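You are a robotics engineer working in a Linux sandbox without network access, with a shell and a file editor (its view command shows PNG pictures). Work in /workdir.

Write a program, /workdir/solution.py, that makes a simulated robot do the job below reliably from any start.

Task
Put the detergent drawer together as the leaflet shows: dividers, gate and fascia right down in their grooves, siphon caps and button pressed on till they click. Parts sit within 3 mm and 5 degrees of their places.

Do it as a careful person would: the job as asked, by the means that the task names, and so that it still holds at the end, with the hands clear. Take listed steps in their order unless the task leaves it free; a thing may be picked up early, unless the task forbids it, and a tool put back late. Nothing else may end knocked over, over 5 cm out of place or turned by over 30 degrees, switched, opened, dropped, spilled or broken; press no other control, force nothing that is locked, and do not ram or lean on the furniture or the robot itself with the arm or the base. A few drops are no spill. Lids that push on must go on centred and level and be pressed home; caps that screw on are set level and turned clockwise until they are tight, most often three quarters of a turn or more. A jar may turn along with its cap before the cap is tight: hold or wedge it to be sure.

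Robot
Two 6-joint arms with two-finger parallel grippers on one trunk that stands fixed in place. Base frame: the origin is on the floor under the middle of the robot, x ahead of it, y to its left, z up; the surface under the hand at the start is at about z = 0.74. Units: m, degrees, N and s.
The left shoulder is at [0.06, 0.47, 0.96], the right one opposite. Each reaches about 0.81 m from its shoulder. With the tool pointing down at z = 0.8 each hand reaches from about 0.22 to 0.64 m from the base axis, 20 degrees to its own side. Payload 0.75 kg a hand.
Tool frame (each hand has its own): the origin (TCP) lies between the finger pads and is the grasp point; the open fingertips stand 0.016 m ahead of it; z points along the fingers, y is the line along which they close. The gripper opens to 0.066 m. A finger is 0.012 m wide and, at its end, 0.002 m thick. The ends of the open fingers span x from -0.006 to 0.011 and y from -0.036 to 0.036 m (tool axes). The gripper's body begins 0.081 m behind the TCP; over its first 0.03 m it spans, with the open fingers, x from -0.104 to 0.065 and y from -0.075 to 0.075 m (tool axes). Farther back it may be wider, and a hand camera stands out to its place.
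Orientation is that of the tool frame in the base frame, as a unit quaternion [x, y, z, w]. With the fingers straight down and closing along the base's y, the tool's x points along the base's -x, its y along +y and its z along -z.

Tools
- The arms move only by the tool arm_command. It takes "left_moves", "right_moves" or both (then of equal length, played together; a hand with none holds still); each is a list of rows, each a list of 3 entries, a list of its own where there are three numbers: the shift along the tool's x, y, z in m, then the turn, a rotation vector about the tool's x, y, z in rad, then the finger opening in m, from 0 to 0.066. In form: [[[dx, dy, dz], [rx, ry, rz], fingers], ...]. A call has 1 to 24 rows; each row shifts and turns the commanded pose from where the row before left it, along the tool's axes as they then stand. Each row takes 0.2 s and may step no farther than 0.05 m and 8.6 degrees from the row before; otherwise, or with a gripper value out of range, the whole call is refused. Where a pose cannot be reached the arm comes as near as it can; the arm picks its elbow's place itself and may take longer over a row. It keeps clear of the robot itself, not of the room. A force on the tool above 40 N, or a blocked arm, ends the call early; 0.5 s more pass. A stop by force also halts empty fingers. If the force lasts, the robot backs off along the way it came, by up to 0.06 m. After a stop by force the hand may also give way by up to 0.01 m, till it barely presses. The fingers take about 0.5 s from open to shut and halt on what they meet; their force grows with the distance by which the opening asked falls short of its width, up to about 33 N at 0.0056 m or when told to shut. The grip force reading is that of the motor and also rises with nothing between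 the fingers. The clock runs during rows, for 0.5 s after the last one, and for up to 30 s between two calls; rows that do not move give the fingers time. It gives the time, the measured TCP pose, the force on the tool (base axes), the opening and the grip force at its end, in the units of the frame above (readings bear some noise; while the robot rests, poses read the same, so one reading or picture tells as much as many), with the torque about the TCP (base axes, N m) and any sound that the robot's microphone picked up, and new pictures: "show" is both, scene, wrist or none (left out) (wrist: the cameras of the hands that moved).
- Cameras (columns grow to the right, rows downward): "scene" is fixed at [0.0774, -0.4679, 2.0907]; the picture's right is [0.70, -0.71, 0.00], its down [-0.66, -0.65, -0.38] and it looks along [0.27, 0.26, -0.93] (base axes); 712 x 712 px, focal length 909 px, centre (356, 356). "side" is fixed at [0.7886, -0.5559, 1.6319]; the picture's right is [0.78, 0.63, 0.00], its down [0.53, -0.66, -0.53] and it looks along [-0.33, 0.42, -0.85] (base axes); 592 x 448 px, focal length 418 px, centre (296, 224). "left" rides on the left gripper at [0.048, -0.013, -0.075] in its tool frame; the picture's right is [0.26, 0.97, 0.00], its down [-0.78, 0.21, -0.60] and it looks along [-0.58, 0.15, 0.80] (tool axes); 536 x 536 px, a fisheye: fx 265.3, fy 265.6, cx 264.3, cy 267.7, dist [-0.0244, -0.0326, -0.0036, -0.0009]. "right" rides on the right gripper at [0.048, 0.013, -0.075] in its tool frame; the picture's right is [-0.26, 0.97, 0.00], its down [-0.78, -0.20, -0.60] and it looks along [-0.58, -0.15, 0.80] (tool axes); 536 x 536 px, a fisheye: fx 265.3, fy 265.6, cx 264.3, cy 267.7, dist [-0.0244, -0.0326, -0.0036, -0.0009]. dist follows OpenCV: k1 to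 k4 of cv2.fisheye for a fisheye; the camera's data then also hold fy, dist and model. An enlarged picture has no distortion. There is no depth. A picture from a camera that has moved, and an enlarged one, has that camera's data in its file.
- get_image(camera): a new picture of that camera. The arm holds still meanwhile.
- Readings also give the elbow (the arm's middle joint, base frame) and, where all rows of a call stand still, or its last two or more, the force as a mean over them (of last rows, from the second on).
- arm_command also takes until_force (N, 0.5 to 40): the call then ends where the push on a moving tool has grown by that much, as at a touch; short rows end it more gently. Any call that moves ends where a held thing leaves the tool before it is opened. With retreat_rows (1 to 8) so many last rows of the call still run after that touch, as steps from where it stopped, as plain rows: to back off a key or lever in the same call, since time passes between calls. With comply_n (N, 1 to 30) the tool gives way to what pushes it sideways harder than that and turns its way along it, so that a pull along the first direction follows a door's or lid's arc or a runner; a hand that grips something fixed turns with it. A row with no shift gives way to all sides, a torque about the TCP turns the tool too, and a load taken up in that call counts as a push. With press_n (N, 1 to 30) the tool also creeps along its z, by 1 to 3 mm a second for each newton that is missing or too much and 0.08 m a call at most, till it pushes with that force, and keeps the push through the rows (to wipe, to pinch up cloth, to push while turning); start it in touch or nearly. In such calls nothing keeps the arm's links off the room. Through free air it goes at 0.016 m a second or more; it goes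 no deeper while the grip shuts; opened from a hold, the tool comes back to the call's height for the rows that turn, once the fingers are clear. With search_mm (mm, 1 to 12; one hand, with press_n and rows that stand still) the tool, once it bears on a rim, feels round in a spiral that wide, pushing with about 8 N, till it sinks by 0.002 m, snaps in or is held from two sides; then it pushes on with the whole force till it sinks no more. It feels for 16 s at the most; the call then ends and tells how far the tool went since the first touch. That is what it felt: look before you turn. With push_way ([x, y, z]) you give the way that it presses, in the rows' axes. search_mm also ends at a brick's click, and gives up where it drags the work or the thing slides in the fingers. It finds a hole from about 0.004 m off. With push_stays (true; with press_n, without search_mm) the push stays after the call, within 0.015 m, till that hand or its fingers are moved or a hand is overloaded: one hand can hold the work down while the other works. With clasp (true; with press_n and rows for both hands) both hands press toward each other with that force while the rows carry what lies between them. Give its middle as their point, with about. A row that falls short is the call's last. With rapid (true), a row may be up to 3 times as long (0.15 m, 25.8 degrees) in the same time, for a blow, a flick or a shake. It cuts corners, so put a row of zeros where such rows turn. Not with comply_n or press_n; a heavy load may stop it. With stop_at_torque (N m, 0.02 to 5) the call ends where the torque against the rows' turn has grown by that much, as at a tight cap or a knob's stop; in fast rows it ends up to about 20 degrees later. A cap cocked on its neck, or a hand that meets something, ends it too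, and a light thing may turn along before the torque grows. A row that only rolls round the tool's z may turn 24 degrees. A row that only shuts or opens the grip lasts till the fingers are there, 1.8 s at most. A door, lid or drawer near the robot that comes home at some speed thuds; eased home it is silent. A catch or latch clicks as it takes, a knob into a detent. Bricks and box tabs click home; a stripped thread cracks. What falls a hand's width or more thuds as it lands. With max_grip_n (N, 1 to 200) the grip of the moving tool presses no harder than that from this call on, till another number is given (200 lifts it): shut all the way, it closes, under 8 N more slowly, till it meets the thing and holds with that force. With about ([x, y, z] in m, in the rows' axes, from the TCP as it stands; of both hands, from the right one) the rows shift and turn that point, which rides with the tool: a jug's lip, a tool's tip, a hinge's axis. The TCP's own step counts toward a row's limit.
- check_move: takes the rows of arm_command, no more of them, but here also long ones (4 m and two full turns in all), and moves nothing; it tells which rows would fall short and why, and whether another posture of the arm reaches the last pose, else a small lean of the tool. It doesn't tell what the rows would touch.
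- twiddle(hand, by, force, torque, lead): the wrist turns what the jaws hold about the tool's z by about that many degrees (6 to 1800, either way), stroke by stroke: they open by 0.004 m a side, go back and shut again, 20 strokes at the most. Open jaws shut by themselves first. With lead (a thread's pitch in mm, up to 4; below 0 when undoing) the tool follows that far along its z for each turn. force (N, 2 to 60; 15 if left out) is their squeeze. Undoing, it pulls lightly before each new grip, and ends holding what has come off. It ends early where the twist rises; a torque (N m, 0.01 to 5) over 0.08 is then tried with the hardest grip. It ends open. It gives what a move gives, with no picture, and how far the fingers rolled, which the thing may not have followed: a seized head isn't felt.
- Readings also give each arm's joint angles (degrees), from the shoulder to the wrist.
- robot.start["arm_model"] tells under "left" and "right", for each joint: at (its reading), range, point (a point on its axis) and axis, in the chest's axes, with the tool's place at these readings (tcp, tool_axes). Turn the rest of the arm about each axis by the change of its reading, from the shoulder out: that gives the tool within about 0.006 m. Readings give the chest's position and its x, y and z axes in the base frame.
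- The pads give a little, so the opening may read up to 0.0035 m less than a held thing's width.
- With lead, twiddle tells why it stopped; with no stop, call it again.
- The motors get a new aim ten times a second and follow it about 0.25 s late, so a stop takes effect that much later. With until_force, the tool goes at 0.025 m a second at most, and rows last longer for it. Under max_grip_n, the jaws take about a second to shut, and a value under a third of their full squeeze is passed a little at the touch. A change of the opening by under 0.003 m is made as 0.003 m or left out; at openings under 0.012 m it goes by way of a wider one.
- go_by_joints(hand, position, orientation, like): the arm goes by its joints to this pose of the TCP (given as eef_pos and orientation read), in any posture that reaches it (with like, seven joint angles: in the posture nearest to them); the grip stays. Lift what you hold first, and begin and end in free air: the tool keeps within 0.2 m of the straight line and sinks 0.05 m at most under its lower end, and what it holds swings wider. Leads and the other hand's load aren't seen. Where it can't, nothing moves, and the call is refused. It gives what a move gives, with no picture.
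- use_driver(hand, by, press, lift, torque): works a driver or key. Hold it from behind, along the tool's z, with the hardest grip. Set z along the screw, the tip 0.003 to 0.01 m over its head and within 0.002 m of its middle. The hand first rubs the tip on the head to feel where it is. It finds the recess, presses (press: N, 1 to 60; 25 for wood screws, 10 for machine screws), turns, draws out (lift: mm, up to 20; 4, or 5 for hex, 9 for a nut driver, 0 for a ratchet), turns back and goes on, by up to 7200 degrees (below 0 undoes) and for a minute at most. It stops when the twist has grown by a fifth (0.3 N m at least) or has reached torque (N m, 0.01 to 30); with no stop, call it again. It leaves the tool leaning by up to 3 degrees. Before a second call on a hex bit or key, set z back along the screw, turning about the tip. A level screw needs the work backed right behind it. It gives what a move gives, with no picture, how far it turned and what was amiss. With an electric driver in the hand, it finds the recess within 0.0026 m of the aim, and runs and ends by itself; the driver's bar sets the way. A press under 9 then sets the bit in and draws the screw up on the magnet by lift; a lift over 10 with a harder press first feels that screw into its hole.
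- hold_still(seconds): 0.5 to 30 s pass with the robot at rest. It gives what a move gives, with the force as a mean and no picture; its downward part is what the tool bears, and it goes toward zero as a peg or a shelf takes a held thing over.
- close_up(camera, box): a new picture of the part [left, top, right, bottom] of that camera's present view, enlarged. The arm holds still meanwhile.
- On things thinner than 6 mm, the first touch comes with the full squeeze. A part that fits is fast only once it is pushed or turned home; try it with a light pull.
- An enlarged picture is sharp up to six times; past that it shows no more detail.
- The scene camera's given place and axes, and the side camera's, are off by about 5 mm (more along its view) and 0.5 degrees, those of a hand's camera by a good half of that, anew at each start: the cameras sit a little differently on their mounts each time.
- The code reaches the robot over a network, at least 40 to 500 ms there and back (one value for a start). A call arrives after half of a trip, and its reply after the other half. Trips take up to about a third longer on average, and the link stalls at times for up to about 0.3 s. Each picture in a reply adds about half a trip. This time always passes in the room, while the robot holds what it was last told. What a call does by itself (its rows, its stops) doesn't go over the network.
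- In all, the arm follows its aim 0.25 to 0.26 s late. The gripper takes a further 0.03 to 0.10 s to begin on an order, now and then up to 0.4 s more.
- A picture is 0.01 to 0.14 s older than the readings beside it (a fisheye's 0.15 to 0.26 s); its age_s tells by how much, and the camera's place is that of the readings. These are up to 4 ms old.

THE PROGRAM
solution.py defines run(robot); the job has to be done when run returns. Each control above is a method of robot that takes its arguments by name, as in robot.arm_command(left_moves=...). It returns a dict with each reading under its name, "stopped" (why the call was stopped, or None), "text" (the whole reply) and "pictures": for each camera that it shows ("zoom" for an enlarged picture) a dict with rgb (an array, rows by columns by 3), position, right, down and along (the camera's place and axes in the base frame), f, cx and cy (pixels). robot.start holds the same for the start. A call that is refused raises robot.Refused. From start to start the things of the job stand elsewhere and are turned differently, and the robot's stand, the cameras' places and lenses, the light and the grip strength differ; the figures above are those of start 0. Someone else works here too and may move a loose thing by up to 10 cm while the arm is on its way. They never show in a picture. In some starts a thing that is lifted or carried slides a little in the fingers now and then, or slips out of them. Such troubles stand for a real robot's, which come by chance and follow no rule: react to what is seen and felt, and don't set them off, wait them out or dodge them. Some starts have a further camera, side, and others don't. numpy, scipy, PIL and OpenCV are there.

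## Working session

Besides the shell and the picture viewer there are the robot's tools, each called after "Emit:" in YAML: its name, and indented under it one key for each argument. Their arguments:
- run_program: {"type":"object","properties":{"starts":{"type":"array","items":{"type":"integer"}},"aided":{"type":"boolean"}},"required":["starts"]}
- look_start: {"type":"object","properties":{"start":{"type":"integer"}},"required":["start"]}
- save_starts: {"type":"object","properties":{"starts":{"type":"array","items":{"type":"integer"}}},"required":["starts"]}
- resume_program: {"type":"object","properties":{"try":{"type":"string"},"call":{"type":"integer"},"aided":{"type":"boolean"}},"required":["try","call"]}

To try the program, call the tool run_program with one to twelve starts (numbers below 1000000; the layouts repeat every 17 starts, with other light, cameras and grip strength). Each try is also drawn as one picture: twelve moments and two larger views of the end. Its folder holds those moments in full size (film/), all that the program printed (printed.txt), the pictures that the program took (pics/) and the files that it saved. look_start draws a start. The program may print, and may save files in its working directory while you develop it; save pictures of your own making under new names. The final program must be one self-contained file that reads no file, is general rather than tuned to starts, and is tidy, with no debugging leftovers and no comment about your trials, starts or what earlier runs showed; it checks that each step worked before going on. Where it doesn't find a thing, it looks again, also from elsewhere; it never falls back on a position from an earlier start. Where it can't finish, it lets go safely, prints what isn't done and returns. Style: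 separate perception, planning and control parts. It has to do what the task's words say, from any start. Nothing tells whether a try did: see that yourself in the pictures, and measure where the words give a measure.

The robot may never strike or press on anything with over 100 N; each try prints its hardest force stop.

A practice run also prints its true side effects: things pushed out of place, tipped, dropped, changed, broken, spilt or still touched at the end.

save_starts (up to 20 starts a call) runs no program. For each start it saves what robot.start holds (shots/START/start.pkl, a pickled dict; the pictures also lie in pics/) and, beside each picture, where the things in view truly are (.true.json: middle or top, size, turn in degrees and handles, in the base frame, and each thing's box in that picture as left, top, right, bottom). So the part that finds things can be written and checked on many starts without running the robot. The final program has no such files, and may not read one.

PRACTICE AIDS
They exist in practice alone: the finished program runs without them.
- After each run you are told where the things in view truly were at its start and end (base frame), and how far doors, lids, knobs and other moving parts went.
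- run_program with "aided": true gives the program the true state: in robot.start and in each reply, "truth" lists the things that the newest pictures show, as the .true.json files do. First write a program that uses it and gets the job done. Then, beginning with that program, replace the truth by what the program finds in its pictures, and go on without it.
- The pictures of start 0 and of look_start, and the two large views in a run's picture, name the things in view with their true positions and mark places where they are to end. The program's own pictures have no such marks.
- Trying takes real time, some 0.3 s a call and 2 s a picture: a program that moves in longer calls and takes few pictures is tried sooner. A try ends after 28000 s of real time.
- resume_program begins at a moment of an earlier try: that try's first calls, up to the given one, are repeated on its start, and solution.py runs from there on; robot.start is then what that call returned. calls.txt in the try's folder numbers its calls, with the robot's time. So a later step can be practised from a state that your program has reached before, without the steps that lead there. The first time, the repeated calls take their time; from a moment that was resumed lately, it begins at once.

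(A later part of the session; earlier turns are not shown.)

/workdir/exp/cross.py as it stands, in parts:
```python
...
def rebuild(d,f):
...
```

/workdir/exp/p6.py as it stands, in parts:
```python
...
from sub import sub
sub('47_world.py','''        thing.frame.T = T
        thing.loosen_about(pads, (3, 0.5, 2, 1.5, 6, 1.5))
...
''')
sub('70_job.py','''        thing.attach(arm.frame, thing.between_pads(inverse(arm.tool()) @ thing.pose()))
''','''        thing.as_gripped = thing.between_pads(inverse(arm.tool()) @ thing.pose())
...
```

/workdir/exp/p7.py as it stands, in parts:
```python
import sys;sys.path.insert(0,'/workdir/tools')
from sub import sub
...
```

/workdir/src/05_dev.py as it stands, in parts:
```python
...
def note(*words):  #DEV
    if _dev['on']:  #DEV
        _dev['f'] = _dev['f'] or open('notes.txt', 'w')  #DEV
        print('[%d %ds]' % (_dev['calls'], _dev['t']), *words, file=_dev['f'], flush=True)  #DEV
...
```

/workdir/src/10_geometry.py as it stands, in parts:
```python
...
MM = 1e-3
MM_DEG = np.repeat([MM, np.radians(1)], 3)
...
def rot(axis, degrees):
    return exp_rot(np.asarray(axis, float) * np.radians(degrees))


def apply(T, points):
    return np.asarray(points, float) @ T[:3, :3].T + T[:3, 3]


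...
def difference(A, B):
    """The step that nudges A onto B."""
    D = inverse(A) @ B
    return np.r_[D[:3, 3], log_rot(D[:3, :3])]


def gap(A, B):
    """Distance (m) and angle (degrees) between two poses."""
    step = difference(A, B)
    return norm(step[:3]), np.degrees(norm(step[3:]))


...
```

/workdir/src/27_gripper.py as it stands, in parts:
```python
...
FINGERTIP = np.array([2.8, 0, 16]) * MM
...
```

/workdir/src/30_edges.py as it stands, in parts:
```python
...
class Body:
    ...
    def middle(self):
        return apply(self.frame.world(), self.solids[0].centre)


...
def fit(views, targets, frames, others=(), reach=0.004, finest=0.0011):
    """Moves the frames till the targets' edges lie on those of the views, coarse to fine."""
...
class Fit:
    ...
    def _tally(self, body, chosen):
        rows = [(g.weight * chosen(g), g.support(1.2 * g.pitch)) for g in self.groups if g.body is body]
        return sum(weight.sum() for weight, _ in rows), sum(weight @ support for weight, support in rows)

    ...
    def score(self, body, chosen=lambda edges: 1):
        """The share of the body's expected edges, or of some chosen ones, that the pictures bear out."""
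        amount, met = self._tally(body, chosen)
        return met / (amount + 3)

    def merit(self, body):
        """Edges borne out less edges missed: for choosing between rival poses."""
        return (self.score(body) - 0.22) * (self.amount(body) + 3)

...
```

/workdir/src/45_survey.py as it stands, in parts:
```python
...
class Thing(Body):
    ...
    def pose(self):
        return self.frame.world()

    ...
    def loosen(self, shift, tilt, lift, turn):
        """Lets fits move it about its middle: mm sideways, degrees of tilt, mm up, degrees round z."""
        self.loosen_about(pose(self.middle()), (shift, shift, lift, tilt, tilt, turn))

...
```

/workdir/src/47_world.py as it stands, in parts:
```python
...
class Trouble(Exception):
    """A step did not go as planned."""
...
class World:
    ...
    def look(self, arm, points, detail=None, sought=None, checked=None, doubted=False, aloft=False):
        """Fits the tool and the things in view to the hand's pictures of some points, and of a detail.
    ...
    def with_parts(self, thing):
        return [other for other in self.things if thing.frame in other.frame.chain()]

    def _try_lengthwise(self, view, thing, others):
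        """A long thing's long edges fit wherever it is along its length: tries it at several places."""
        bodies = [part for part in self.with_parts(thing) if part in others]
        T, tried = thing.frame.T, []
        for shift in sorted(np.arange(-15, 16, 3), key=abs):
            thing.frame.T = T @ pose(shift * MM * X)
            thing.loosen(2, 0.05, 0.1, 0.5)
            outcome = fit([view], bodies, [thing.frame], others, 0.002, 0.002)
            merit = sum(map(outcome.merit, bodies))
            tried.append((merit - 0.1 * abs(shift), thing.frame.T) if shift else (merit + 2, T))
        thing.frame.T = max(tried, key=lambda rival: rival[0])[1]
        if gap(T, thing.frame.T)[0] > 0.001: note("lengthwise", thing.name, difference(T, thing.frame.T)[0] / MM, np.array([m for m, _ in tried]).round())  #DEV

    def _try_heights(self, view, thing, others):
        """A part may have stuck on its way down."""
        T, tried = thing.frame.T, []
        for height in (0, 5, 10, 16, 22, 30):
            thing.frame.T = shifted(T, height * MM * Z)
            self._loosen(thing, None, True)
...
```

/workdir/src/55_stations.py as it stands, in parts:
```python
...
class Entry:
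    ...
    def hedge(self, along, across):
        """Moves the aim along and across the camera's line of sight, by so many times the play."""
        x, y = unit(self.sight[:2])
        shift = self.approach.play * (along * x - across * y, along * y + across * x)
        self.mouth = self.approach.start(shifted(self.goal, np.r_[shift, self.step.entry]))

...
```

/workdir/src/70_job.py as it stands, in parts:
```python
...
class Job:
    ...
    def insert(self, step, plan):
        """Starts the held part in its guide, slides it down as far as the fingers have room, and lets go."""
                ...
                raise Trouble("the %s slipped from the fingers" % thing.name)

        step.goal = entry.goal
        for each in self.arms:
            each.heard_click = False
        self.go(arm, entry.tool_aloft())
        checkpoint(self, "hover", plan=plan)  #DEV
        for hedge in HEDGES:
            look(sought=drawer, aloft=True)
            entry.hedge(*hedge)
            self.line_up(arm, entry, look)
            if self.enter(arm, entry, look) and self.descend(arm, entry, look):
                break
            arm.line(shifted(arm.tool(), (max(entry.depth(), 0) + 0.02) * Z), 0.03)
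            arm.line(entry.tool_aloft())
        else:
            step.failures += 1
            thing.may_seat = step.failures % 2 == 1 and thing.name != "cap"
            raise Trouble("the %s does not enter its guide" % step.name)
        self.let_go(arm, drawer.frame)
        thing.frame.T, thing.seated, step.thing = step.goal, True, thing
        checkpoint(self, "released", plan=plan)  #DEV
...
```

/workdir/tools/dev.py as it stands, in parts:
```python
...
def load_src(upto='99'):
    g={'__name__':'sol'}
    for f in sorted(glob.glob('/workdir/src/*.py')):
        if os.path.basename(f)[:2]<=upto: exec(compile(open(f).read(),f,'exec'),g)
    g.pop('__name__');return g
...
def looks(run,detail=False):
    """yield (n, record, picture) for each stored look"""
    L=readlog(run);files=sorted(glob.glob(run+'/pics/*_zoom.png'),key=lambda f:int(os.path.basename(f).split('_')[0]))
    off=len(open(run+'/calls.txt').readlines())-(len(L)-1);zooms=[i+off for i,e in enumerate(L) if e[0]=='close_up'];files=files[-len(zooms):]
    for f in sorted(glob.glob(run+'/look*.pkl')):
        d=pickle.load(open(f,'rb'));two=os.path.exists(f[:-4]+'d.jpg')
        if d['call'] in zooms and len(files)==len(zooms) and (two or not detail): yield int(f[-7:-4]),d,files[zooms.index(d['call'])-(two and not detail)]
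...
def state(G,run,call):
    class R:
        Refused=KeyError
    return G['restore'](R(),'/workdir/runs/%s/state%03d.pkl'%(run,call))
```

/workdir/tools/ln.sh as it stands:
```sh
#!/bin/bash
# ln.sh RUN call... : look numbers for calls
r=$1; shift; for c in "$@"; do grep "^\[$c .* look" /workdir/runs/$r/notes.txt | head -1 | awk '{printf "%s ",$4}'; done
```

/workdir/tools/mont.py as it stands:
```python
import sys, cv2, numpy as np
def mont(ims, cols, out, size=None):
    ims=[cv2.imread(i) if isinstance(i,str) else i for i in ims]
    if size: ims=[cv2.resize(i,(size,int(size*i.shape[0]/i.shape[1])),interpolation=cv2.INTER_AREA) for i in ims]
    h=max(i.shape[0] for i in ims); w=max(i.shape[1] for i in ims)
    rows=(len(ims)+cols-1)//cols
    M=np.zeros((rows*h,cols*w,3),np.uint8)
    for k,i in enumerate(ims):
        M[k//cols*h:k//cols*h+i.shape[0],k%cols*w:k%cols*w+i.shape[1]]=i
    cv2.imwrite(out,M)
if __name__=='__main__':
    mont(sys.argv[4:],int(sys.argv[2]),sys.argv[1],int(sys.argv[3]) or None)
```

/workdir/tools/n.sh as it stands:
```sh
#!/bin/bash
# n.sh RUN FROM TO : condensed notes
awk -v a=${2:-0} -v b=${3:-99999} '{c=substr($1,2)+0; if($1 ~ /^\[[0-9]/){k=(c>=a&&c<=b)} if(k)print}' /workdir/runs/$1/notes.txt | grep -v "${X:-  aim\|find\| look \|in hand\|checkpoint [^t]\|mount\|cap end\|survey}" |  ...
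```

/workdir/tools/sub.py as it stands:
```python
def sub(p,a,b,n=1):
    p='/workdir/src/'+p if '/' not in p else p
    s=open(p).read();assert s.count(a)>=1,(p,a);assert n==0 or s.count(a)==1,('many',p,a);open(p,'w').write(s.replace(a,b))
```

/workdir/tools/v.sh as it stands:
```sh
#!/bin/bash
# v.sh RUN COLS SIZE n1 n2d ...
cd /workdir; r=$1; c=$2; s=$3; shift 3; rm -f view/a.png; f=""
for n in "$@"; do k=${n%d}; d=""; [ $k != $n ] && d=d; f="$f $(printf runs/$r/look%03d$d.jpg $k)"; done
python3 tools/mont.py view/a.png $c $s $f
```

```bash
cd /workdir && sed -n 330,387p src/30_edges.py; cat > exp/flip.py <<'EOF'
import sys,re;sys.path.insert(0,'tools');sys.path.insert(0,'exp')
from cross import *
np.set_printoptions(precision=1,suppress=True,linewidth=200)
for run in sys.argv[1:]:
    out=[];k=0
    for n,d,f in looks('runs/'+run):
        L=[x for x in d['things'] if x[0]=='long divider']
        if not L: continue
        if L[0][3] or k>4: break
        tool,v,th,D=rebuild(d,f);t=[t for t in th if t.name=='long divider'][0]
        if norm(apply(tool.T,FINGERTIP)-t.middle())>.12: continue
        k+=1;T=t.frame.T;res=[]
        for flip in (0,180):
            r=[]
            for s in range(-30,31,3):
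                t.frame.T=T@pose((s*MM,0,0),rot(Z,flip));t.loosen(2,.5,.3,.5)
                o=fit([v],[t],[t.frame],th,.002,.002);sel=lambda e:np.abs(e.along[:,0])<.5
                a,b=o._tally(t,sel)[:2] if 0 else (o.score(t,sel),o._tally(t,sel)[0])
                r.append((o.merit(t),(a-.22)*(b+3),difference(T,t.frame.T)[0]/MM,b))
            r=np.array(r);i,j=r[:,0].argmax(),r[:,1].argmax();res.append('%3.0f@%+3.0f x%3.0f@%+3.0f'%(r[i,0],r[i,2],r[j,1],r[j,2]))
        print(run,n,'H' if t.held else ' ',' | '.join(res),flush=True)
EOF
export OMP_NUM_THREADS=1 OPENBLAS_NUM_THREADS=1; (python3 exp/flip.py 037_start55 037_start57 037_start52 037_start58 036_start39 > exp/o1.txt 2>&1 &); python3 exp/flip.py 037_start60 037_start61 037_start62 037_start67 036_start50 > exp/o2.txt 2>&1; sleep 5; cat exp/o1.txt exp/o2.txt
```

```text
    """Like fit, for edges that may lie far off: up to reach (m at the targets) and roll (degrees)."""
    groups = lay_out([view], targets, others, 11, 0)
    start, best = [frame.T for frame in frames], None
    if sum(len(g.points) for g in groups) < 6:
        return
    distance = np.median([norm(g.body.middle() - view.frame.world()[:3, 3]) for g in groups])
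    matches, cell = sweep(view, groups, min(reach * view.f / distance, 250), roll)
    for moves in matches:
        for frame, T in zip(frames, start):
            frame.T = T
        for _ in range(4):
            improve(groups, frames, [((move * g.normal).sum(1) - g.offsets(), g.weight / (4 * cell) ** 2)
                                     for g, move in zip(groups, moves)])
        outcome = fit([view], targets, frames, others, 3 * cell * distance / view.f, 0.002)
        merit = sum(outcome.merit(target) for target in targets)
        if best is None or merit > best[0]:
            best = merit, [frame.T for frame in frames]
    for frame, T in zip(frames, best[1]):
        frame.T = T


def fit(views, targets, frames, others=(), reach=0.004, finest=0.0011):
    """Moves the frames till the targets' edges lie on those of the views, coarse to fine."""
    reaches = [reach]
    while reaches[-1] > finest:
        reaches.append(reaches[-1] / 2.5)
    for r in reaches:
        groups = lay_out(views, targets, others, 7 if r == reaches[-1] else 11, r)
        information = settle(groups, frames, (0.5, 0.5, 0.4, 0.3, 0.25, 0.2, 0.15, 0.15))
    return Fit(groups, frames, information)


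class Fit:
    """The outcome of a fit."""

    def __init__(self, groups, frames, information):
        self.groups, self.frames = groups, frames
        self.covariance = np.linalg.inv(information)

    def _tally(self, body, chosen):
        rows = [(g.weight * chosen(g), g.support(1.2 * g.pitch)) for g in self.groups if g.body is body]
        return sum(weight.sum() for weight, _ in rows), sum(weight @ support for weight, support in rows)

    def amount(self, body):
        return self._tally(body, lambda edges: 1)[0]

    def score(self, body, chosen=lambda edges: 1):
        """The share of the body's expected edges, or of some chosen ones, that the pictures bear out."""
        amount, met = self._tally(body, chosen)
        return met / (amount + 3)

    def merit(self, body):
        """Edges borne out less edges missed: for choosing between rival poses."""
        return (self.score(body) - 0.22) * (self.amount(body) + 3)

    def spread(self, frame):
        k = 6 * self.frames.index(frame)
        return np.sqrt(np.diag(self.covariance)[k:k + 6]) / MM_DEG
037_start55 1    69@-10 x  3@+29 |  80@ +0 x  8@ +0
037_start55 2    72@ +1 x  1@ -7 |  87@+21 x 11@+21
037_start55 3    74@ -7 x  4@ -7 |  78@+21 x  9@+21
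037_start55 4 H  52@ -7 x  1@ -7 |  62@+21 x 11@+21
037_start55 5 H  28@ -7 x  1@ -7 |  37@+21 x 10@+21
037_start57 1    66@ -0 x  5@ -0 |  56@ +0 x  1@+28
037_start57 2    83@ -0 x 12@ -0 |  69@+28 x  4@+28
037_start57 3    76@ +0 x  9@ +0 |  67@+28 x  5@+28
037_start57 4 H  73@ +0 x 12@ +0 |  59@+28 x  5@+28
037_start57 5 H  45@ +0 x 11@ +0 |  32@+14 x  2@+20
037_start52 1    72@ +0 x 11@ +0 |  60@+28 x  6@+28
037_start52 2    89@ -0 x 13@ -0 |  79@+28 x  5@+28
037_start52 3    91@ -0 x 18@ -0 |  76@+28 x  5@+28
037_start52 4 H  66@ +0 x 13@ +0 |  51@+28 x  2@+28
037_start52 5 H  42@ -0 x  9@ -0 |  31@+28 x  1@+28
037_start58 1    30@ -0 x  2@ -0 |  27@ +0 x -0@+28
037_start58 2    64@ +0 x  9@ +0 |  58@+28 x  1@+28
037_start58 3    60@ +0 x  8@ +0 |  56@+28 x  1@+28
037_start58 4 H  48@ +0 x  4@ +0 |  46@+30 x  1@+28
037_start58 5 H  56@ -0 x  8@ -0 |  46@+22 x  0@+22
036_start39 1    81@ +0 x 10@ +0 |  74@+28 x  4@+28
036_start39 2    77@ +0 x  9@ +0 |  70@+28 x  5@+28
036_start39 3    70@ -0 x  6@ -0 |  63@+28 x  2@+28
036_start39 4 H  50@ -6 x -1@-15 |  47@-15 x -1@-15
036_start39 5 H   6@-27 x -1@-15 |   7@-24 x -0@-18
037_start60 1    38@ -0 x  4@ -0 |  34@ -0 x -1@ -0
037_start60 2    51@ +0 x  4@ +0 |  46@+28 x  2@+28
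037_start60 3    58@ +0 x  4@ +0 |  51@+28 x -0@+28
037_start60 4 H  43@ +0 x  2@ +0 |  38@ -3 x -0@+28
037_start60 5 H  41@ +0 x  9@ +0 |  38@ -2 x  7@ -2
037_start61 1    54@ +0 x  9@ +0 |  42@ +0 x  6@+28
037_start61 2    43@ -0 x 18@ -0 |  36@ +0 x 13@ +0
037_start61 3    26@ +0 x 18@ +0 |  22@ +0 x 14@ +0
037_start61 4 H  36@ -0 x 17@ -0 |  34@ -0 x 17@ -0
037_start61 5 H  18@ +0 x 16@ +0 |  18@ +0 x 16@ +0
037_start62 1    57@ +0 x 11@ +0 |  43@+28 x  3@+28
037_start62 2    57@ -0 x 12@ -0 |  46@+28 x  7@+28
037_start62 3    70@ -0 x 15@ -0 |  53@+28 x  6@+28
037_start62 4 H  60@ -0 x 11@ -0 |  49@+28 x  3@+28
037_start62 5 H  53@ +0 x 21@ +0 |  33@+28 x  4@+28
037_start67 1    70@ +0 x  4@ +0 |  60@+28 x  4@+28
037_start67 2    92@ +0 x 14@ +0 |  83@+28 x  6@+28
037_start67 3    89@ +0 x 11@ +0 |  80@+28 x  4@+28
037_start67 4 H  66@ +0 x  5@ +0 |  62@+28 x  2@+28
037_start67 5 H  42@ +0 x  8@ +0 |  31@ +7 x  0@+27
036_start50 1    76@ +0 x  7@ +0 |  66@+28 x  2@+28
036_start50 2    77@ +0 x 12@ +0 |  66@+28 x  4@+28
036_start50 3    75@ +0 x 11@ +0 |  66@+28 x  4@+28
036_start50 4 H  63@ -0 x  9@ -0 |  54@+28 x  2@+28
036_start50 5 H  35@ -0 x  7@ -0 |  27@+28 x  1@+28
```

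```bash
cd /workdir && X=none tools/n.sh 037_start55 150 340 | cut -c1-150 | grep -v " aim \| look \|find" | awk 'NR<14 || NR>62' | head -50; tools/ln.sh 037_start55 290 300 308
```

```text
[151 230s] TROUBLE the long divider does not enter its guide
[151 230s] checkpoint trouble
[162 239s] survey [('drawer', (0.79)), ('siphon board', (0.73)), ('divider board', (0.7)), ('long divider', (0.36)), ('leaflet', (0.69)), ('cover', (0
[162 239s] next long divider -3.6 -3.6 best -0.8
[162 239s] station [0.39 0.02] -178 -0.9 -0.9
[165 262s] slide to [0.39 0.02] -177.924 7
[165 262s] take drawer left -5.57 lean 30.0 [-113.5 -29.58 46.33] 0.003 0.013
[175 279s] gripped [-0.03 0.45 -0.94] 0.002
[180 289s] slid to [0.39 0.01] -177.276
[180 289s] next long divider -0.9 -0.9 best -0.8
[182 300s] checkpoint hover
[183 300s] in hand [0. 0. 0. 0. 0. 0.]
[183 300s] rel [-7.56 3.26 33.41 -7.46 3.32 40.18] 14.0
[272 427s] rel [-5.51 -0.91 9.29 -5.48 -2.01 12.69] 2.6
[277 436s] rel [-4.79 -0.96 2.98 -4.74 -2.24 7.49] 1.2
[279 438s] in hand [0. 0. 0. 0. 0. 0.]
[279 438s] rel [-4.54 -0.79 -4.25 -4.43 -0.27 3. ] 3.9
[281 440s] rel [-3.11 -1.66 -3.24 -3.05 -1.17 1.66] 2.9
[283 441s] rel [-2.59 -2.27 -3.28 -2.53 -1.21 1.99] 2.3
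[286 445s] in hand [0. 0. 0. 0. 0. 0.]
[286 445s] rel [-5.74 -3.06 35.38 -5.65 0.63 40.66] 16.5
[288 448s] rel [-12.83 1.83 11.44 -12.69 -1.13 18.82] 2.6
[290 451s] rel [-10.5 0.49 2.21 -10.39 1.46 9.27] 1.4
[295 459s] rel [-11.13 0.77 3.87 -11.1 0.03 7.87] 2.0
[297 461s] rel [-10.69 1.12 1.9 -10.43 1.4 12.61] 1.5
[299 464s] in hand [ 0.27 -0.1 0.59 0.1 8.98 -0.7 ]
[299 464s] rel [ 1.48 4.57 11.29 2.69 3.38 -11.91] 13.7
[301 466s] lengthwise drawer 2.039 [32. 17. 34. 11. 27. 0. 18. -1. 12. -2. 10.]
[301 466s] rel [ -0.46 3.88 10.47 0.57 2.92 -10.96] 11.7
[303 467s] rel [ -0.73 4.31 10.53 0.25 2.34 -10.23] 11.5
[305 468s] rel [ -0.84 3.59 9.92 0.05 2.16 -10. ] 11.1
[308 473s] in hand [0. 0. 0. 0. 0. 0.]
[308 473s] TROUBLE the drawer is not where it was
[308 473s] checkpoint trouble
[324 481s] survey [('drawer', (0.71)), ('siphon board', (0.71)), ('divider board', (0.7)), ('long divider', (0.27)), ('leaflet', (0.66)), ('cover', (0
[324 481s] next long divider None -inf best -inf
[324 481s] TROUBLE there is no way to get the long divider to its place
[324 481s] checkpoint trouble
[338 481s] survey [('drawer', (0.71)), ('siphon board', (0.7)), ('divider board', (0.7)), ('long divider', (0.27)), ('leaflet', (0.66)), ('cover', (0.
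[338 481s] next long divider None -inf best -inf
[338 481s] TROUBLE there is no way to get the long divider to its place
[338 481s] checkpoint trouble
94 101 
```

```bash
cd /workdir && rm -f view/a.png; tools/v.sh 037_start55 3 620 96 97 101; python3 - <<'EOF'
import sys;sys.path.insert(0,'tools')
from dev import *
G=load_src();globals().update(G)
J,_=state(G,'037_start55',324)
a=J.arms[1];t=a.holds
print(t.frame.T.round(3),t.as_gripped.round(3),difference(t.as_gripped,t.frame.T)/MM_DEG,t.may_seat)
EOF
sed -n 1,115p src/27_gripper.py
```

```text
[[ 0.12 -0.11 -0.99  0.05]
 [-0.   -0.99  0.11 -0.  ]
 [-0.99 -0.01 -0.12  0.03]
 [ 0.    0.    0.    1.  ]] [[ 0.97 -0.   -0.26 -0.  ]
 [-0.   -1.   -0.    0.  ]
 [-0.26  0.   -0.97  0.04]
 [ 0.    0.    0.    1.  ]] [ 51.03   4.33  -0.85   5.7  -68.1    3.99] True
# ======================================================================================
# The gripper, and the ways it can hold things (millimetres)
# ======================================================================================

WIDEST = 0.066
FINGERTIP = np.array([2.8, 0, 16]) * MM
PADS = np.array([2.8, 0, 9]) * MM
DOWN = np.diag([-1.0, 1.0, -1.0])


def finger_corners(side, half_gap, grown=0.0):
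    tip = box((-2.2 - grown, 7.9 + grown), (-grown, 1.65 + grown), (16 + grown,))
    root = box((-22.9 - grown, 20.2 + grown), (5.7 - grown, 27.5 + grown), (-44,))
    return [(x, side * (half_gap + y), z) for x, y, z in tip + root]


def finger_shapes(width):
    """What the fingers hide from the hand's camera."""
    half_gap = max(width / 2 / MM, 0.5) - 0.5
    roots = [box((-25, 27), (side * half_gap, side * (half_gap + 45)), (-65, -41)) for side in (-1, 1)]
    return solids("robot", *(finger_corners(side, half_gap, 0.7) for side in (-1, 1)), *roots)


def lattice(corners, counts):
    """Points on the skin of a warped box, whose corners come in the order that box() gives."""
    shares = np.stack(np.meshgrid(*(np.linspace(0, 1, n) for n in counts), indexing="ij"), -1).reshape(-1, 3)
    shares = shares[((shares == 0) | (shares == 1)).any(1)]
    weights = [np.where(corner, shares, 1 - shares).prod(1) for corner in itertools.product((0, 1), repeat=3)]
    return np.transpose(weights) @ np.array(corners) * MM


FINGER_POINTS = np.vstack([lattice(finger_corners(side, 0), (19, 5, 2)) for side in (-1, 1)])
FINGER_SIDES = np.repeat([-1.0, 1.0], len(FINGER_POINTS) // 2)
HAND_POINTS = np.vstack([lattice(box((-30, 30), (-62, 62), (-70, -44)), (6, 11, 2)),
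                         lattice(box((-35, 45), (-75, 75), (-95, -70)), (7, 13, 2)),
                         lattice(box((45, 66), (-28, 28), (-90, -62)), (3, 6, 3)),
                         lattice(box((-104, -35), (-24, 24), (-135, -88)), (7, 5, 4)),
                         lattice(box((-40, 40), (-40, 40), (-240, -95)), (4, 4, 7))])
HAND_CORNERS = np.array(box((-30, 30), (-62, 0, 62), (-44,)) + box((-35, 45), (-75, 75), (-70,))
                        + box((66, -104), (-26, 26), (-75, -135)) + box((-40, 40), (-40, 40), (-160, -240))
                        + box((3,), (-25, 25), (16, -14))) * MM


def tool_turns(closing, approach, tilts):
    for tilt, y in itertools.product(tilts, (closing, -closing)):
        z = rot(closing, tilt) @ approach
        yield np.c_[np.cross(y, z), y, z]


def pinches(point, closing, width, inset=8, tilts=np.arange(-45, 46, 7.5), room=13, penalty=0.0):
    """Grips from above whose pads meet at a point, so far in from the fingertips, leaning about the closing line."""
    return [(pose(np.array(point) * MM - R @ (FINGERTIP - Z * inset * MM), R), width * MM, room * MM, penalty, True)
            for R in tool_turns(closing, -Z, tilts)]


def nips(point, closing, width, face, room=13, penalty=1.5, seats=True):
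    """Shallow grips on a thing that lies with this face up: the fingertips go no deeper than the point."""
    grips = []
    for R in tool_turns(closing, -face, (0, -30, 30, -37.5, 37.5, -45, 45, -52.5, 52.5)):
        corner = FINGERTIP - 0.005 * X * np.sign(np.round(R[:, 0] @ face, 3))
        grips.append((pose(np.array(point) * MM - R @ corner, R), width * MM, room * MM, penalty, seats))
    return grips


def round_pinches(height, closing, width, inset):
    """Grips from any side on a small thing, and less liked ones for tight spots."""
    tilts = np.arange(-90, 91, 7.5)
    return (pinches((0, 0, height), closing, width, inset, tilts)
            + pinches((0, 0, height), closing, width, inset - 2, tilts, room=7, penalty=1.2))


ALL_ROUND, BY_15, STEEP = np.arange(-180, 180, 7.5), np.arange(-45, 46, 15), np.arange(30, 61, 5)
PINCHES = {
    "drawer": [pinches((x, 56.5 * s, 38), Y, 3, tilts=BY_15) for x in (-75, 14, 75) for s in (-1, 1)]
              + [pinches((113.5 * s, y, 38), X, 3, tilts=BY_15) for y in (-28, 28) for s in (-1, 1)],
    "long divider": [pinches((x, 0, 35), Y, 3, 9, penalty=0.5 * (x != 14)) for x in (14, -56, 58)]
                    + [nips((x, 1.9 * s, 32), X, 8.6, s * Y, seats=False) for x, s in GROOVES],
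    "short divider": [pinches((0, 0, 35), Y, 3, 9), pinches((14, 0, 37), Y, 3, 9, STEEP, penalty=1.5),
                      nips((0, -1.3, 33), X, 53, Y, room=11)],
    "gate": [pinches((0, 0, 42), Y, 3, 9), pinches((4, 0, 45), Y, 3, 9, STEEP, penalty=1.5),
             nips((0, -1.3, 46), X, 22, Y), nips((0, -1.3, 31), X, 53, Y, 11, 2)],
    "cap": [round_pinches(29, Y, 16, 5), pinches((0, 0, 14), Y, 16, 3, (-90, 90), 7, 2),
            pinches((0, 0, 34), Y, 16, 3, np.arange(-90, 91, 15), 7, 2), nips((-5, 0, 20), Z, 40, X, 9, 3, False)],
    "cover": [pinches((0, 0, 16), Y, 5.6, 4.5), pinches((0, 0, 17), Y, 5.6, 3.5, penalty=0.3)],
    "button": [round_pinches(20, Y, 22, 4.5), round_pinches(20, X, 16, 4.5),
               nips((2, 0, 19), Y, 22, X, 8, 2), nips((0, 2, 19), X, 16, Y, 8, 2),
               nips((-4, 0, 13.2), Z, 26.5, X, 9, 3, False), nips((0, -5, 13.2), Z, 26.5, Y, 9, 3, False),
               nips((-3, 0, 4.5), Y, 12, X, 9, 3, False), nips((0, -3, 4.5), X, 8, Y, 9, 3, False)],
    "fascia": [pinches((-6, 0, 62), X, 12, 7)]
              + [nips((-5, 58.5 * s, 22), Y, 33, -X, seats=False) for s in (-1, 1)]
              + [nips((1, 62.7 * s, 30), Y, 8.6, X, seats=False) for s in (-1, 1)],
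}


class Grips:
    """Tool poses in a thing's frame, the widths they hold, how much wider the fingers come to them,
    how little they are liked, and whether the thing can be put into the drawer with them."""

    def __init__(self, *columns):
        self.columns = columns
        self.poses, self.widths, self.rooms, self.penalties, self.seats = columns

    def __getitem__(self, rows):
        return Grips(*(column[rows] for column in self.columns))

    def __len__(self):
        return len(self.widths)


def gather(grips):
    return Grips(*(np.array(column) for column in zip(*grips)))


GRIPS = {name: gather((twin @ T, *rest) for twin in KINDS[name].twins for family in families for T, *rest in family)
         for name, families in PINCHES.items()}
```

View /workdir/view/a.png

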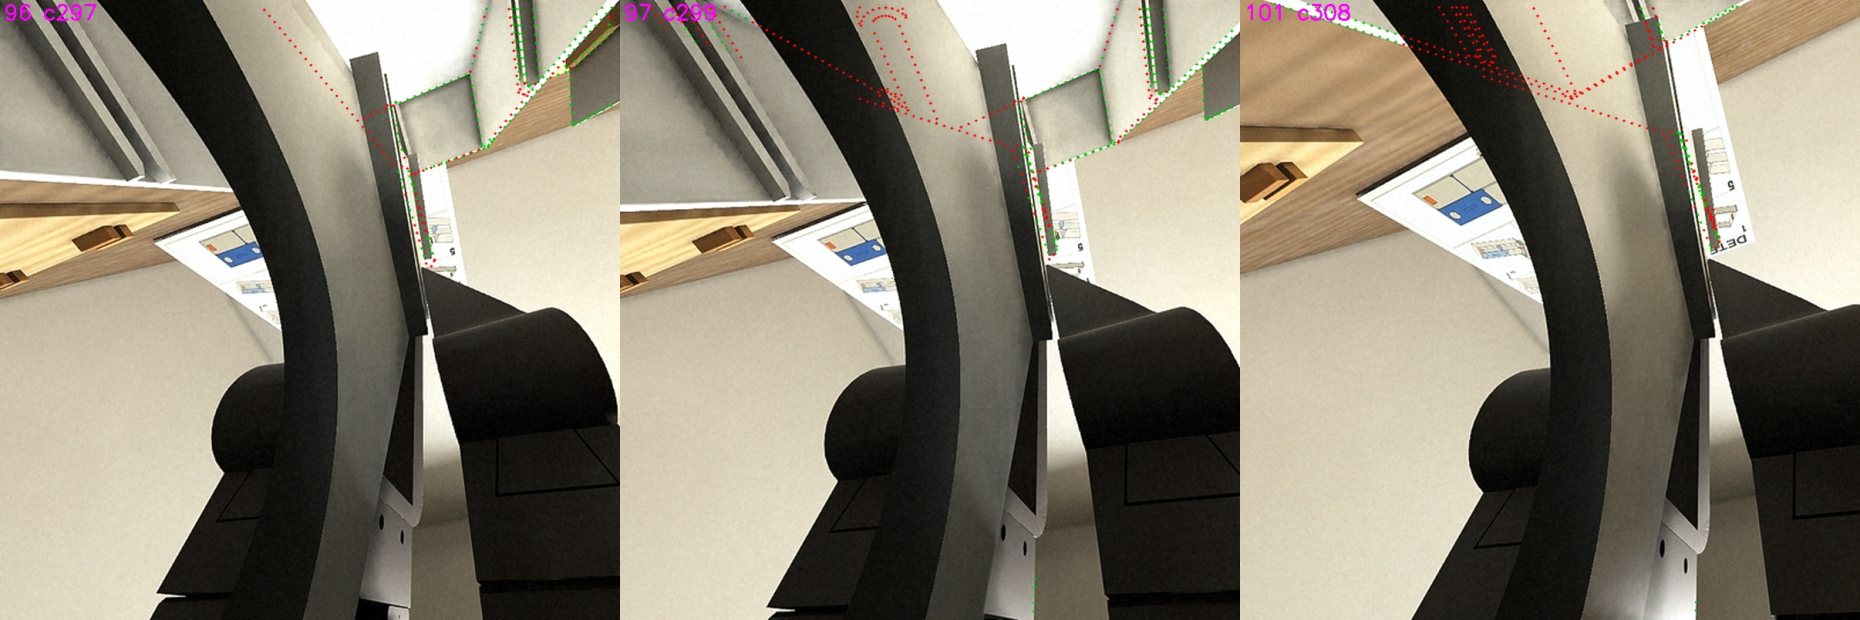

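```bash
cd /workdir && cat > exp/p8.py <<'EOF'
import sys;sys.path.insert(0,'/workdir/tools')
from sub import sub
sub('47_world.py','''        """A long thing's long edges fit wherever it is along its length: tries it at several places."""
        bodies = [part for part in self.with_parts(thing) if part in others]
        T, tried = thing.frame.T, []
        for shift in sorted(np.arange(-15, 16, 3), key=abs):
            thing.frame.T = T @ pose(shift * MM * X)
            thing.loosen(2, 0.05, 0.1, 0.5)
            outcome = fit([view], bodies, [thing.frame], others, 0.002, 0.002)
            merit = sum(map(outcome.merit, bodies))
            tried.append((merit - 0.1 * abs(shift), thing.frame.T) if shift else (merit + 2, T))
        thing.frame.T = max(tried, key=lambda rival: rival[0])[1]
''','''        """A long thing's long edges fit wherever it is along its length: tries it at several places.

        The long divider, which only its ribs tell from its reverse, is also tried end for end.
        """
        bodies = [part for part in self.with_parts(thing) if part in others]
        T, tried = thing.frame.T, []
        span, turns, tilt = (15, (0,), 0.05) if thing.name == "drawer" else (30, (0, 180), 0.5)
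        for turn, shift in itertools.product(turns, range(-span, span + 1, 3)):
            thing.frame.T = T @ pose(shift * MM * X, rot(Z, turn))
            thing.loosen(2, tilt, 0.1, 0.5)
            outcome = fit([view], bodies, [thing.frame], others, 0.002, 0.002)
            merit = sum(map(outcome.merit, bodies))
            if len(turns) > 1:
                merit += outcome.merit(thing, lambda edges: np.abs(edges.along[:, 0]) < 0.5)
            tried.append((merit - 0.1 * abs(shift), thing.frame.T) if shift or turn else (merit + 2, T))
        thing.frame.T = max(tried, key=lambda rival: rival[0])[1]
''')
sub('47_world.py','''        if gap(T, thing.frame.T)[0] > 0.001: note("lengthwise", thing.name, difference(T, thing.frame.T)[0] / MM, np.array([m for m, _ in tried]).round())  #DEV''','''        if (np.array(gap(T, thing.frame.T)) > (0.001, 90)).any(): note("lengthwise", thing.name, (difference(T, thing.frame.T) / MM_DEG)[[0, 5]], np.array([m for m, _ in tried]).round())  #DEV''')
sub('30_edges.py','''    def merit(self, body):
        """Edges borne out less edges missed: for choosing between rival poses."""
        return (self.score(body) - 0.22) * (self.amount(body) + 3)
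''','''    def merit(self, body, chosen=lambda edges: 1):
        """Edges borne out less edges missed: for choosing between rival poses."""
        amount, met = self._tally(body, chosen)
        return met - 0.22 * (amount + 3)
''')
sub('70_job.py','''            look(sought=drawer, aloft=True)
            entry.hedge(*hedge)
''','''            look(sought=drawer, aloft=True)
            if gap(thing.frame.T, thing.as_gripped)[1] > 25:
                thing.may_seat = False
                raise Trouble("the %s has turned in the fingers" % thing.name)
            entry.hedge(*hedge)
''')
EOF
python3 exp/p8.py; grep -n "TROUBLE\|STOPPED\| take \|set down at\|cap end" runs/037_start62/notes.txt | cut -c1-170 | awk 'NR>5' | head -50
```

```text
144:[145 316s] take gate left -3.07 lean 30.0 [-5.92  0.   46.66] 0.003 0.013000000000000001
259:[248 497s] cap end 0 0.16 0.74 0.49 1.0 1.11
261:[251 503s] take cap right -4.41 lean 45.0 [ 7.02 -0.   37.92] 0.016 0.013000000000000001
403:[411 739s] TROUBLE the cap does not enter its guide
415:[421 748s] set down at [ 0.52 -0.15  0.74] [0. 0. 1.]
423:[434 795s] take cap right -1.35 lean 7.0 [-0.95  0.95 40.27] 0.016 0.013000000000000001
567:[597 1029s] TROUBLE the cap does not enter its guide
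579:[613 1036s] set down at [ 0.52 -0.15  0.74] [0. 0. 1.]
587:[625 1083s] take cap right -1.25 lean 14.0 [ 0.12 -0.07 40.35] 0.016 0.013000000000000001
723:[779 1295s] TROUBLE the cap does not enter its guide
735:[795 1303s] set down at [ 0.52 -0.15  0.74] [0. 0. 1.]
743:[807 1352s] take cap right -1.39 lean 14.0 [ 0.14 -0.04 40.35] 0.016 0.013000000000000001
875:[958 1563s] TROUBLE the cap does not enter its guide
887:[968 1570s] set down at [ 0.52 -0.15  0.74] [0. 0. 1.]
895:[981 1619s] take cap right -1.26 lean 15.0 [ 0.12 -0.07 40.35] 0.016 0.013000000000000001
1033:[1139 1848s] TROUBLE the cap does not enter its guide
1044:[1149 1856s] set down at [ 0.52 -0.15  0.74] [0. 0. 1.]
```

```bash
cd /workdir && X=none tools/n.sh 037_start62 245 300 | cut -c1-170 | grep -v " aim " | head -40;  tools/ln.sh 037_start62 248 251 258 262 266 270 280 425 434 445 460
```

```text
[245 493s] look 78 [ 0.31 0.58 1.07 0.26 -0.68 0.08] drawe:0.59 sipho:0.85 cap:0.69 cap:0.39 butto:0.57 long :0.37
[248 497s] look 79 [-1.45 0.25 -0.03 -0.22 0.16 -0.2 ] drawe:0.57 sipho:0.71 cap:0.60 cap:0.55 long :0.73 short:0.69
[248 497s] cap end 0 0.16 0.74 0.49 1.0 1.11
[251 503s] look 80 [ 1.66 2.02 0.38 1.33 -0.65 1.04] drawe:0.48 sipho:0.80 cap:0.41 cap:0.37
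[251 503s] take cap right -4.41 lean 45.0 [ 7.02 -0. 37.92] 0.016 0.013
[255 512s] look 81 [-1.27 -0.6 -3.08 -0.28 0.47 -0.41] drawe:0.44 sipho:0.72 cap:0.68 cap:0.71
[257 515s] look 82 [-1.04 -0.35 0.81 -0.37 0.76 -0. ] drawe:0.41 sipho:0.60 cap:0.70 cap:0.70 long :0.47
[260 522s] gripped [-2.18 -2.85 -0.56] 0.015
[263 525s] lengthwise drawer -3.749 [41. 43. 35. 36. 9. 13. 3. 3. 1. -0. -0.]
[263 525s] in hand [0. 0. 0. 0. 0. 0.]
[263 525s] look 83 [ 1.45 1.08 -0.21 0.43 -0.87 -0.27] drawe:0.50 sipho:0.78 cover:0.16 cap:0.64 cap:0.67 long :0.67
[265 536s] checkpoint hover
[267 536s] in hand [0. 0. 0. 0. 0. 0.]
[267 536s] look 84 [-1.63 -1.68 1.13 0.02 0.23 0.18] drawe:0.68 sipho:0.75 cover:0.25 gate:0.50 cap:0.14 cap:0.89 long :0.67 short:0.68 short:0.68
[267 536s] rel [-0.35 1.95 32.56 -0.35 1.95 32.56] 2.8
[270 541s] look 85 [ 0. 0.51 0.18 -0.05 0.02 0.05] drawe:0.58 sipho:0.65 cover:0.54 gate:0.33 cap:0.81 long :0.62 short:0.78 short:0.76
[270 541s] rel [0.54 0.66 7.76 0.54 0.66 7.76] 0.9
[277 554s] look 86 [ 0.12 -0.2 0.21 -0.02 0.08 0.01] drawe:0.58 sipho:0.62 cover:0.56 cap:0.75 long :0.62 short:0.78 short:0.75
[277 554s] rel [-0.99 -0.57 3.01 -0.99 -0.57 3.01] 1.4
[280 557s] in hand [0. 0. 0. 0. 0. 0.]
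[280 557s] look 87 [-0.08 0.11 0.09 -0.07 0.02 0.01] drawe:0.59 sipho:0.50 cover:0.59 cap:0.73 long :0.59 short:0.75 short:0.70
[280 557s] rel [ 1.37 -1.06 0.17 1.37 -1.06 0.17] 2.0
[283 560s] look 88 [-0.1 0.03 -0.02 0.06 -0. -0.1 ] drawe:0.56 sipho:0.50 cover:0.60 cap:0.72 long :0.56 short:0.71 short:0.69
[283 560s] rel [ 2.68 -1.25 0.13 2.68 -1.25 0.13] 3.8
[287 566s] in hand [0. 0. 0. 0. 0. 0.]
[287 566s] look 89 [ 0.22 -0.06 -0.24 -0.02 -0.12 0.02] drawe:0.69 sipho:0.75 cover:0.57 gate:0.49 cap:0.12 cap:0.88 long :0.66 short:0.68 short:0.71
[287 566s] rel [ 0.13 -0.9 30.91 0.13 -0.9 30.91] 1.3
[290 571s] look 90 [-0.01 0.25 0.22 0. 0.06 0.03] drawe:0.55 sipho:0.62 cover:0.59 gate:0.40 cap:0.80 long :0.63 short:0.80 short:0.78
[290 571s] rel [-0.77 0.23 7.7 -0.77 0.23 7.7 ] 1.1
[296 581s] look 91 [ 0.05 -0.15 0.16 -0.03 0.08 -0.03] drawe:0.57 sipho:0.60 cover:0.58 cap:0.71 long :0.61 short:0.75 short:0.74
[296 581s] rel [-0.71 -0.14 1.76 -0.71 -0.14 1.76] 1.0
[299 584s] in hand [0. 0. 0. 0. 0. 0.]
[299 584s] look 92 [ 0.06 0.09 -0.03 0.08 -0.05 0.05] drawe:0.56 sipho:0.51 cover:0.56 cap:0.75 long :0.59 short:0.74 short:0.70
[299 584s] rel [1.22 0.11 0.11 1.22 0.11 0.11] 1.7
79 80 85 87 125 127 
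```

```bash
cd /workdir && rm -f view/a.png; ls runs/037_start62/look0{79,80,83,84}* runs/037_start62/look12[3-7]*.jpg | tr '\n' ' '; tools/v.sh 037_start62 4 470 79 79d 80 80d 83d 84d 124 127d
```

```text
runs/037_start62/look079.jpg runs/037_start62/look079.pkl runs/037_start62/look079d.jpg runs/037_start62/look080.jpg runs/037_start62/look080.pkl runs/037_start62/look080d.jpg runs/037_start62/look083.jpg runs/037_start62/look083.pkl runs/037_start62/look083d.jpg runs/037_start62/look084.jpg runs/037_start62/look084.pkl runs/037_start62/look084d.jpg runs/037_start62/look123.jpg runs/037_start62/look123d.jpg runs/037_start62/look124.jpg runs/037_start62/look124d.jpg runs/037_start62/look125.jpg runs/037_start62/look125d.jpg runs/037_start62/look126.jpg runs/037_start62/look127.jpg [ WARN:0@0.023] global loadsave.cpp:275 findDecoder imread_('runs/037_start62/look127d.jpg'): can't open/read file: check file path/integrity
Traceback (most recent call last):
  File "/workdir/tools/mont.py", line 12, in <module>
    mont(sys.argv[4:],int(sys.argv[2]),sys.argv[1],int(sys.argv[3]) or None)
    ~~~~^^^^^^^^^^^^^^^^^^^^^^^^^^^^^^^^^^^^^^^^^^^^^^^^^^^^^^^^^^^^^^^^^^^^
  File "/workdir/tools/mont.py", line 4, in mont
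    if size: ims=[cv2.resize(i,(size,int(size*i.shape[0]/i.shape[1])),interpolation=cv2.INTER_AREA) for i in ims]
                                              ^^^^^^^
AttributeError: 'NoneType' object has no attribute 'shape'
```

View /workdir/view/a.png

```text
The path /workdir/view/a.png does not exist. Please provide a valid path.
```

```bash
cd /workdir && rm -f view/a.png; tools/v.sh 037_start62 4 470 79 79d 80 80d 83d 84d 126 127
```

```text
(no output)
```

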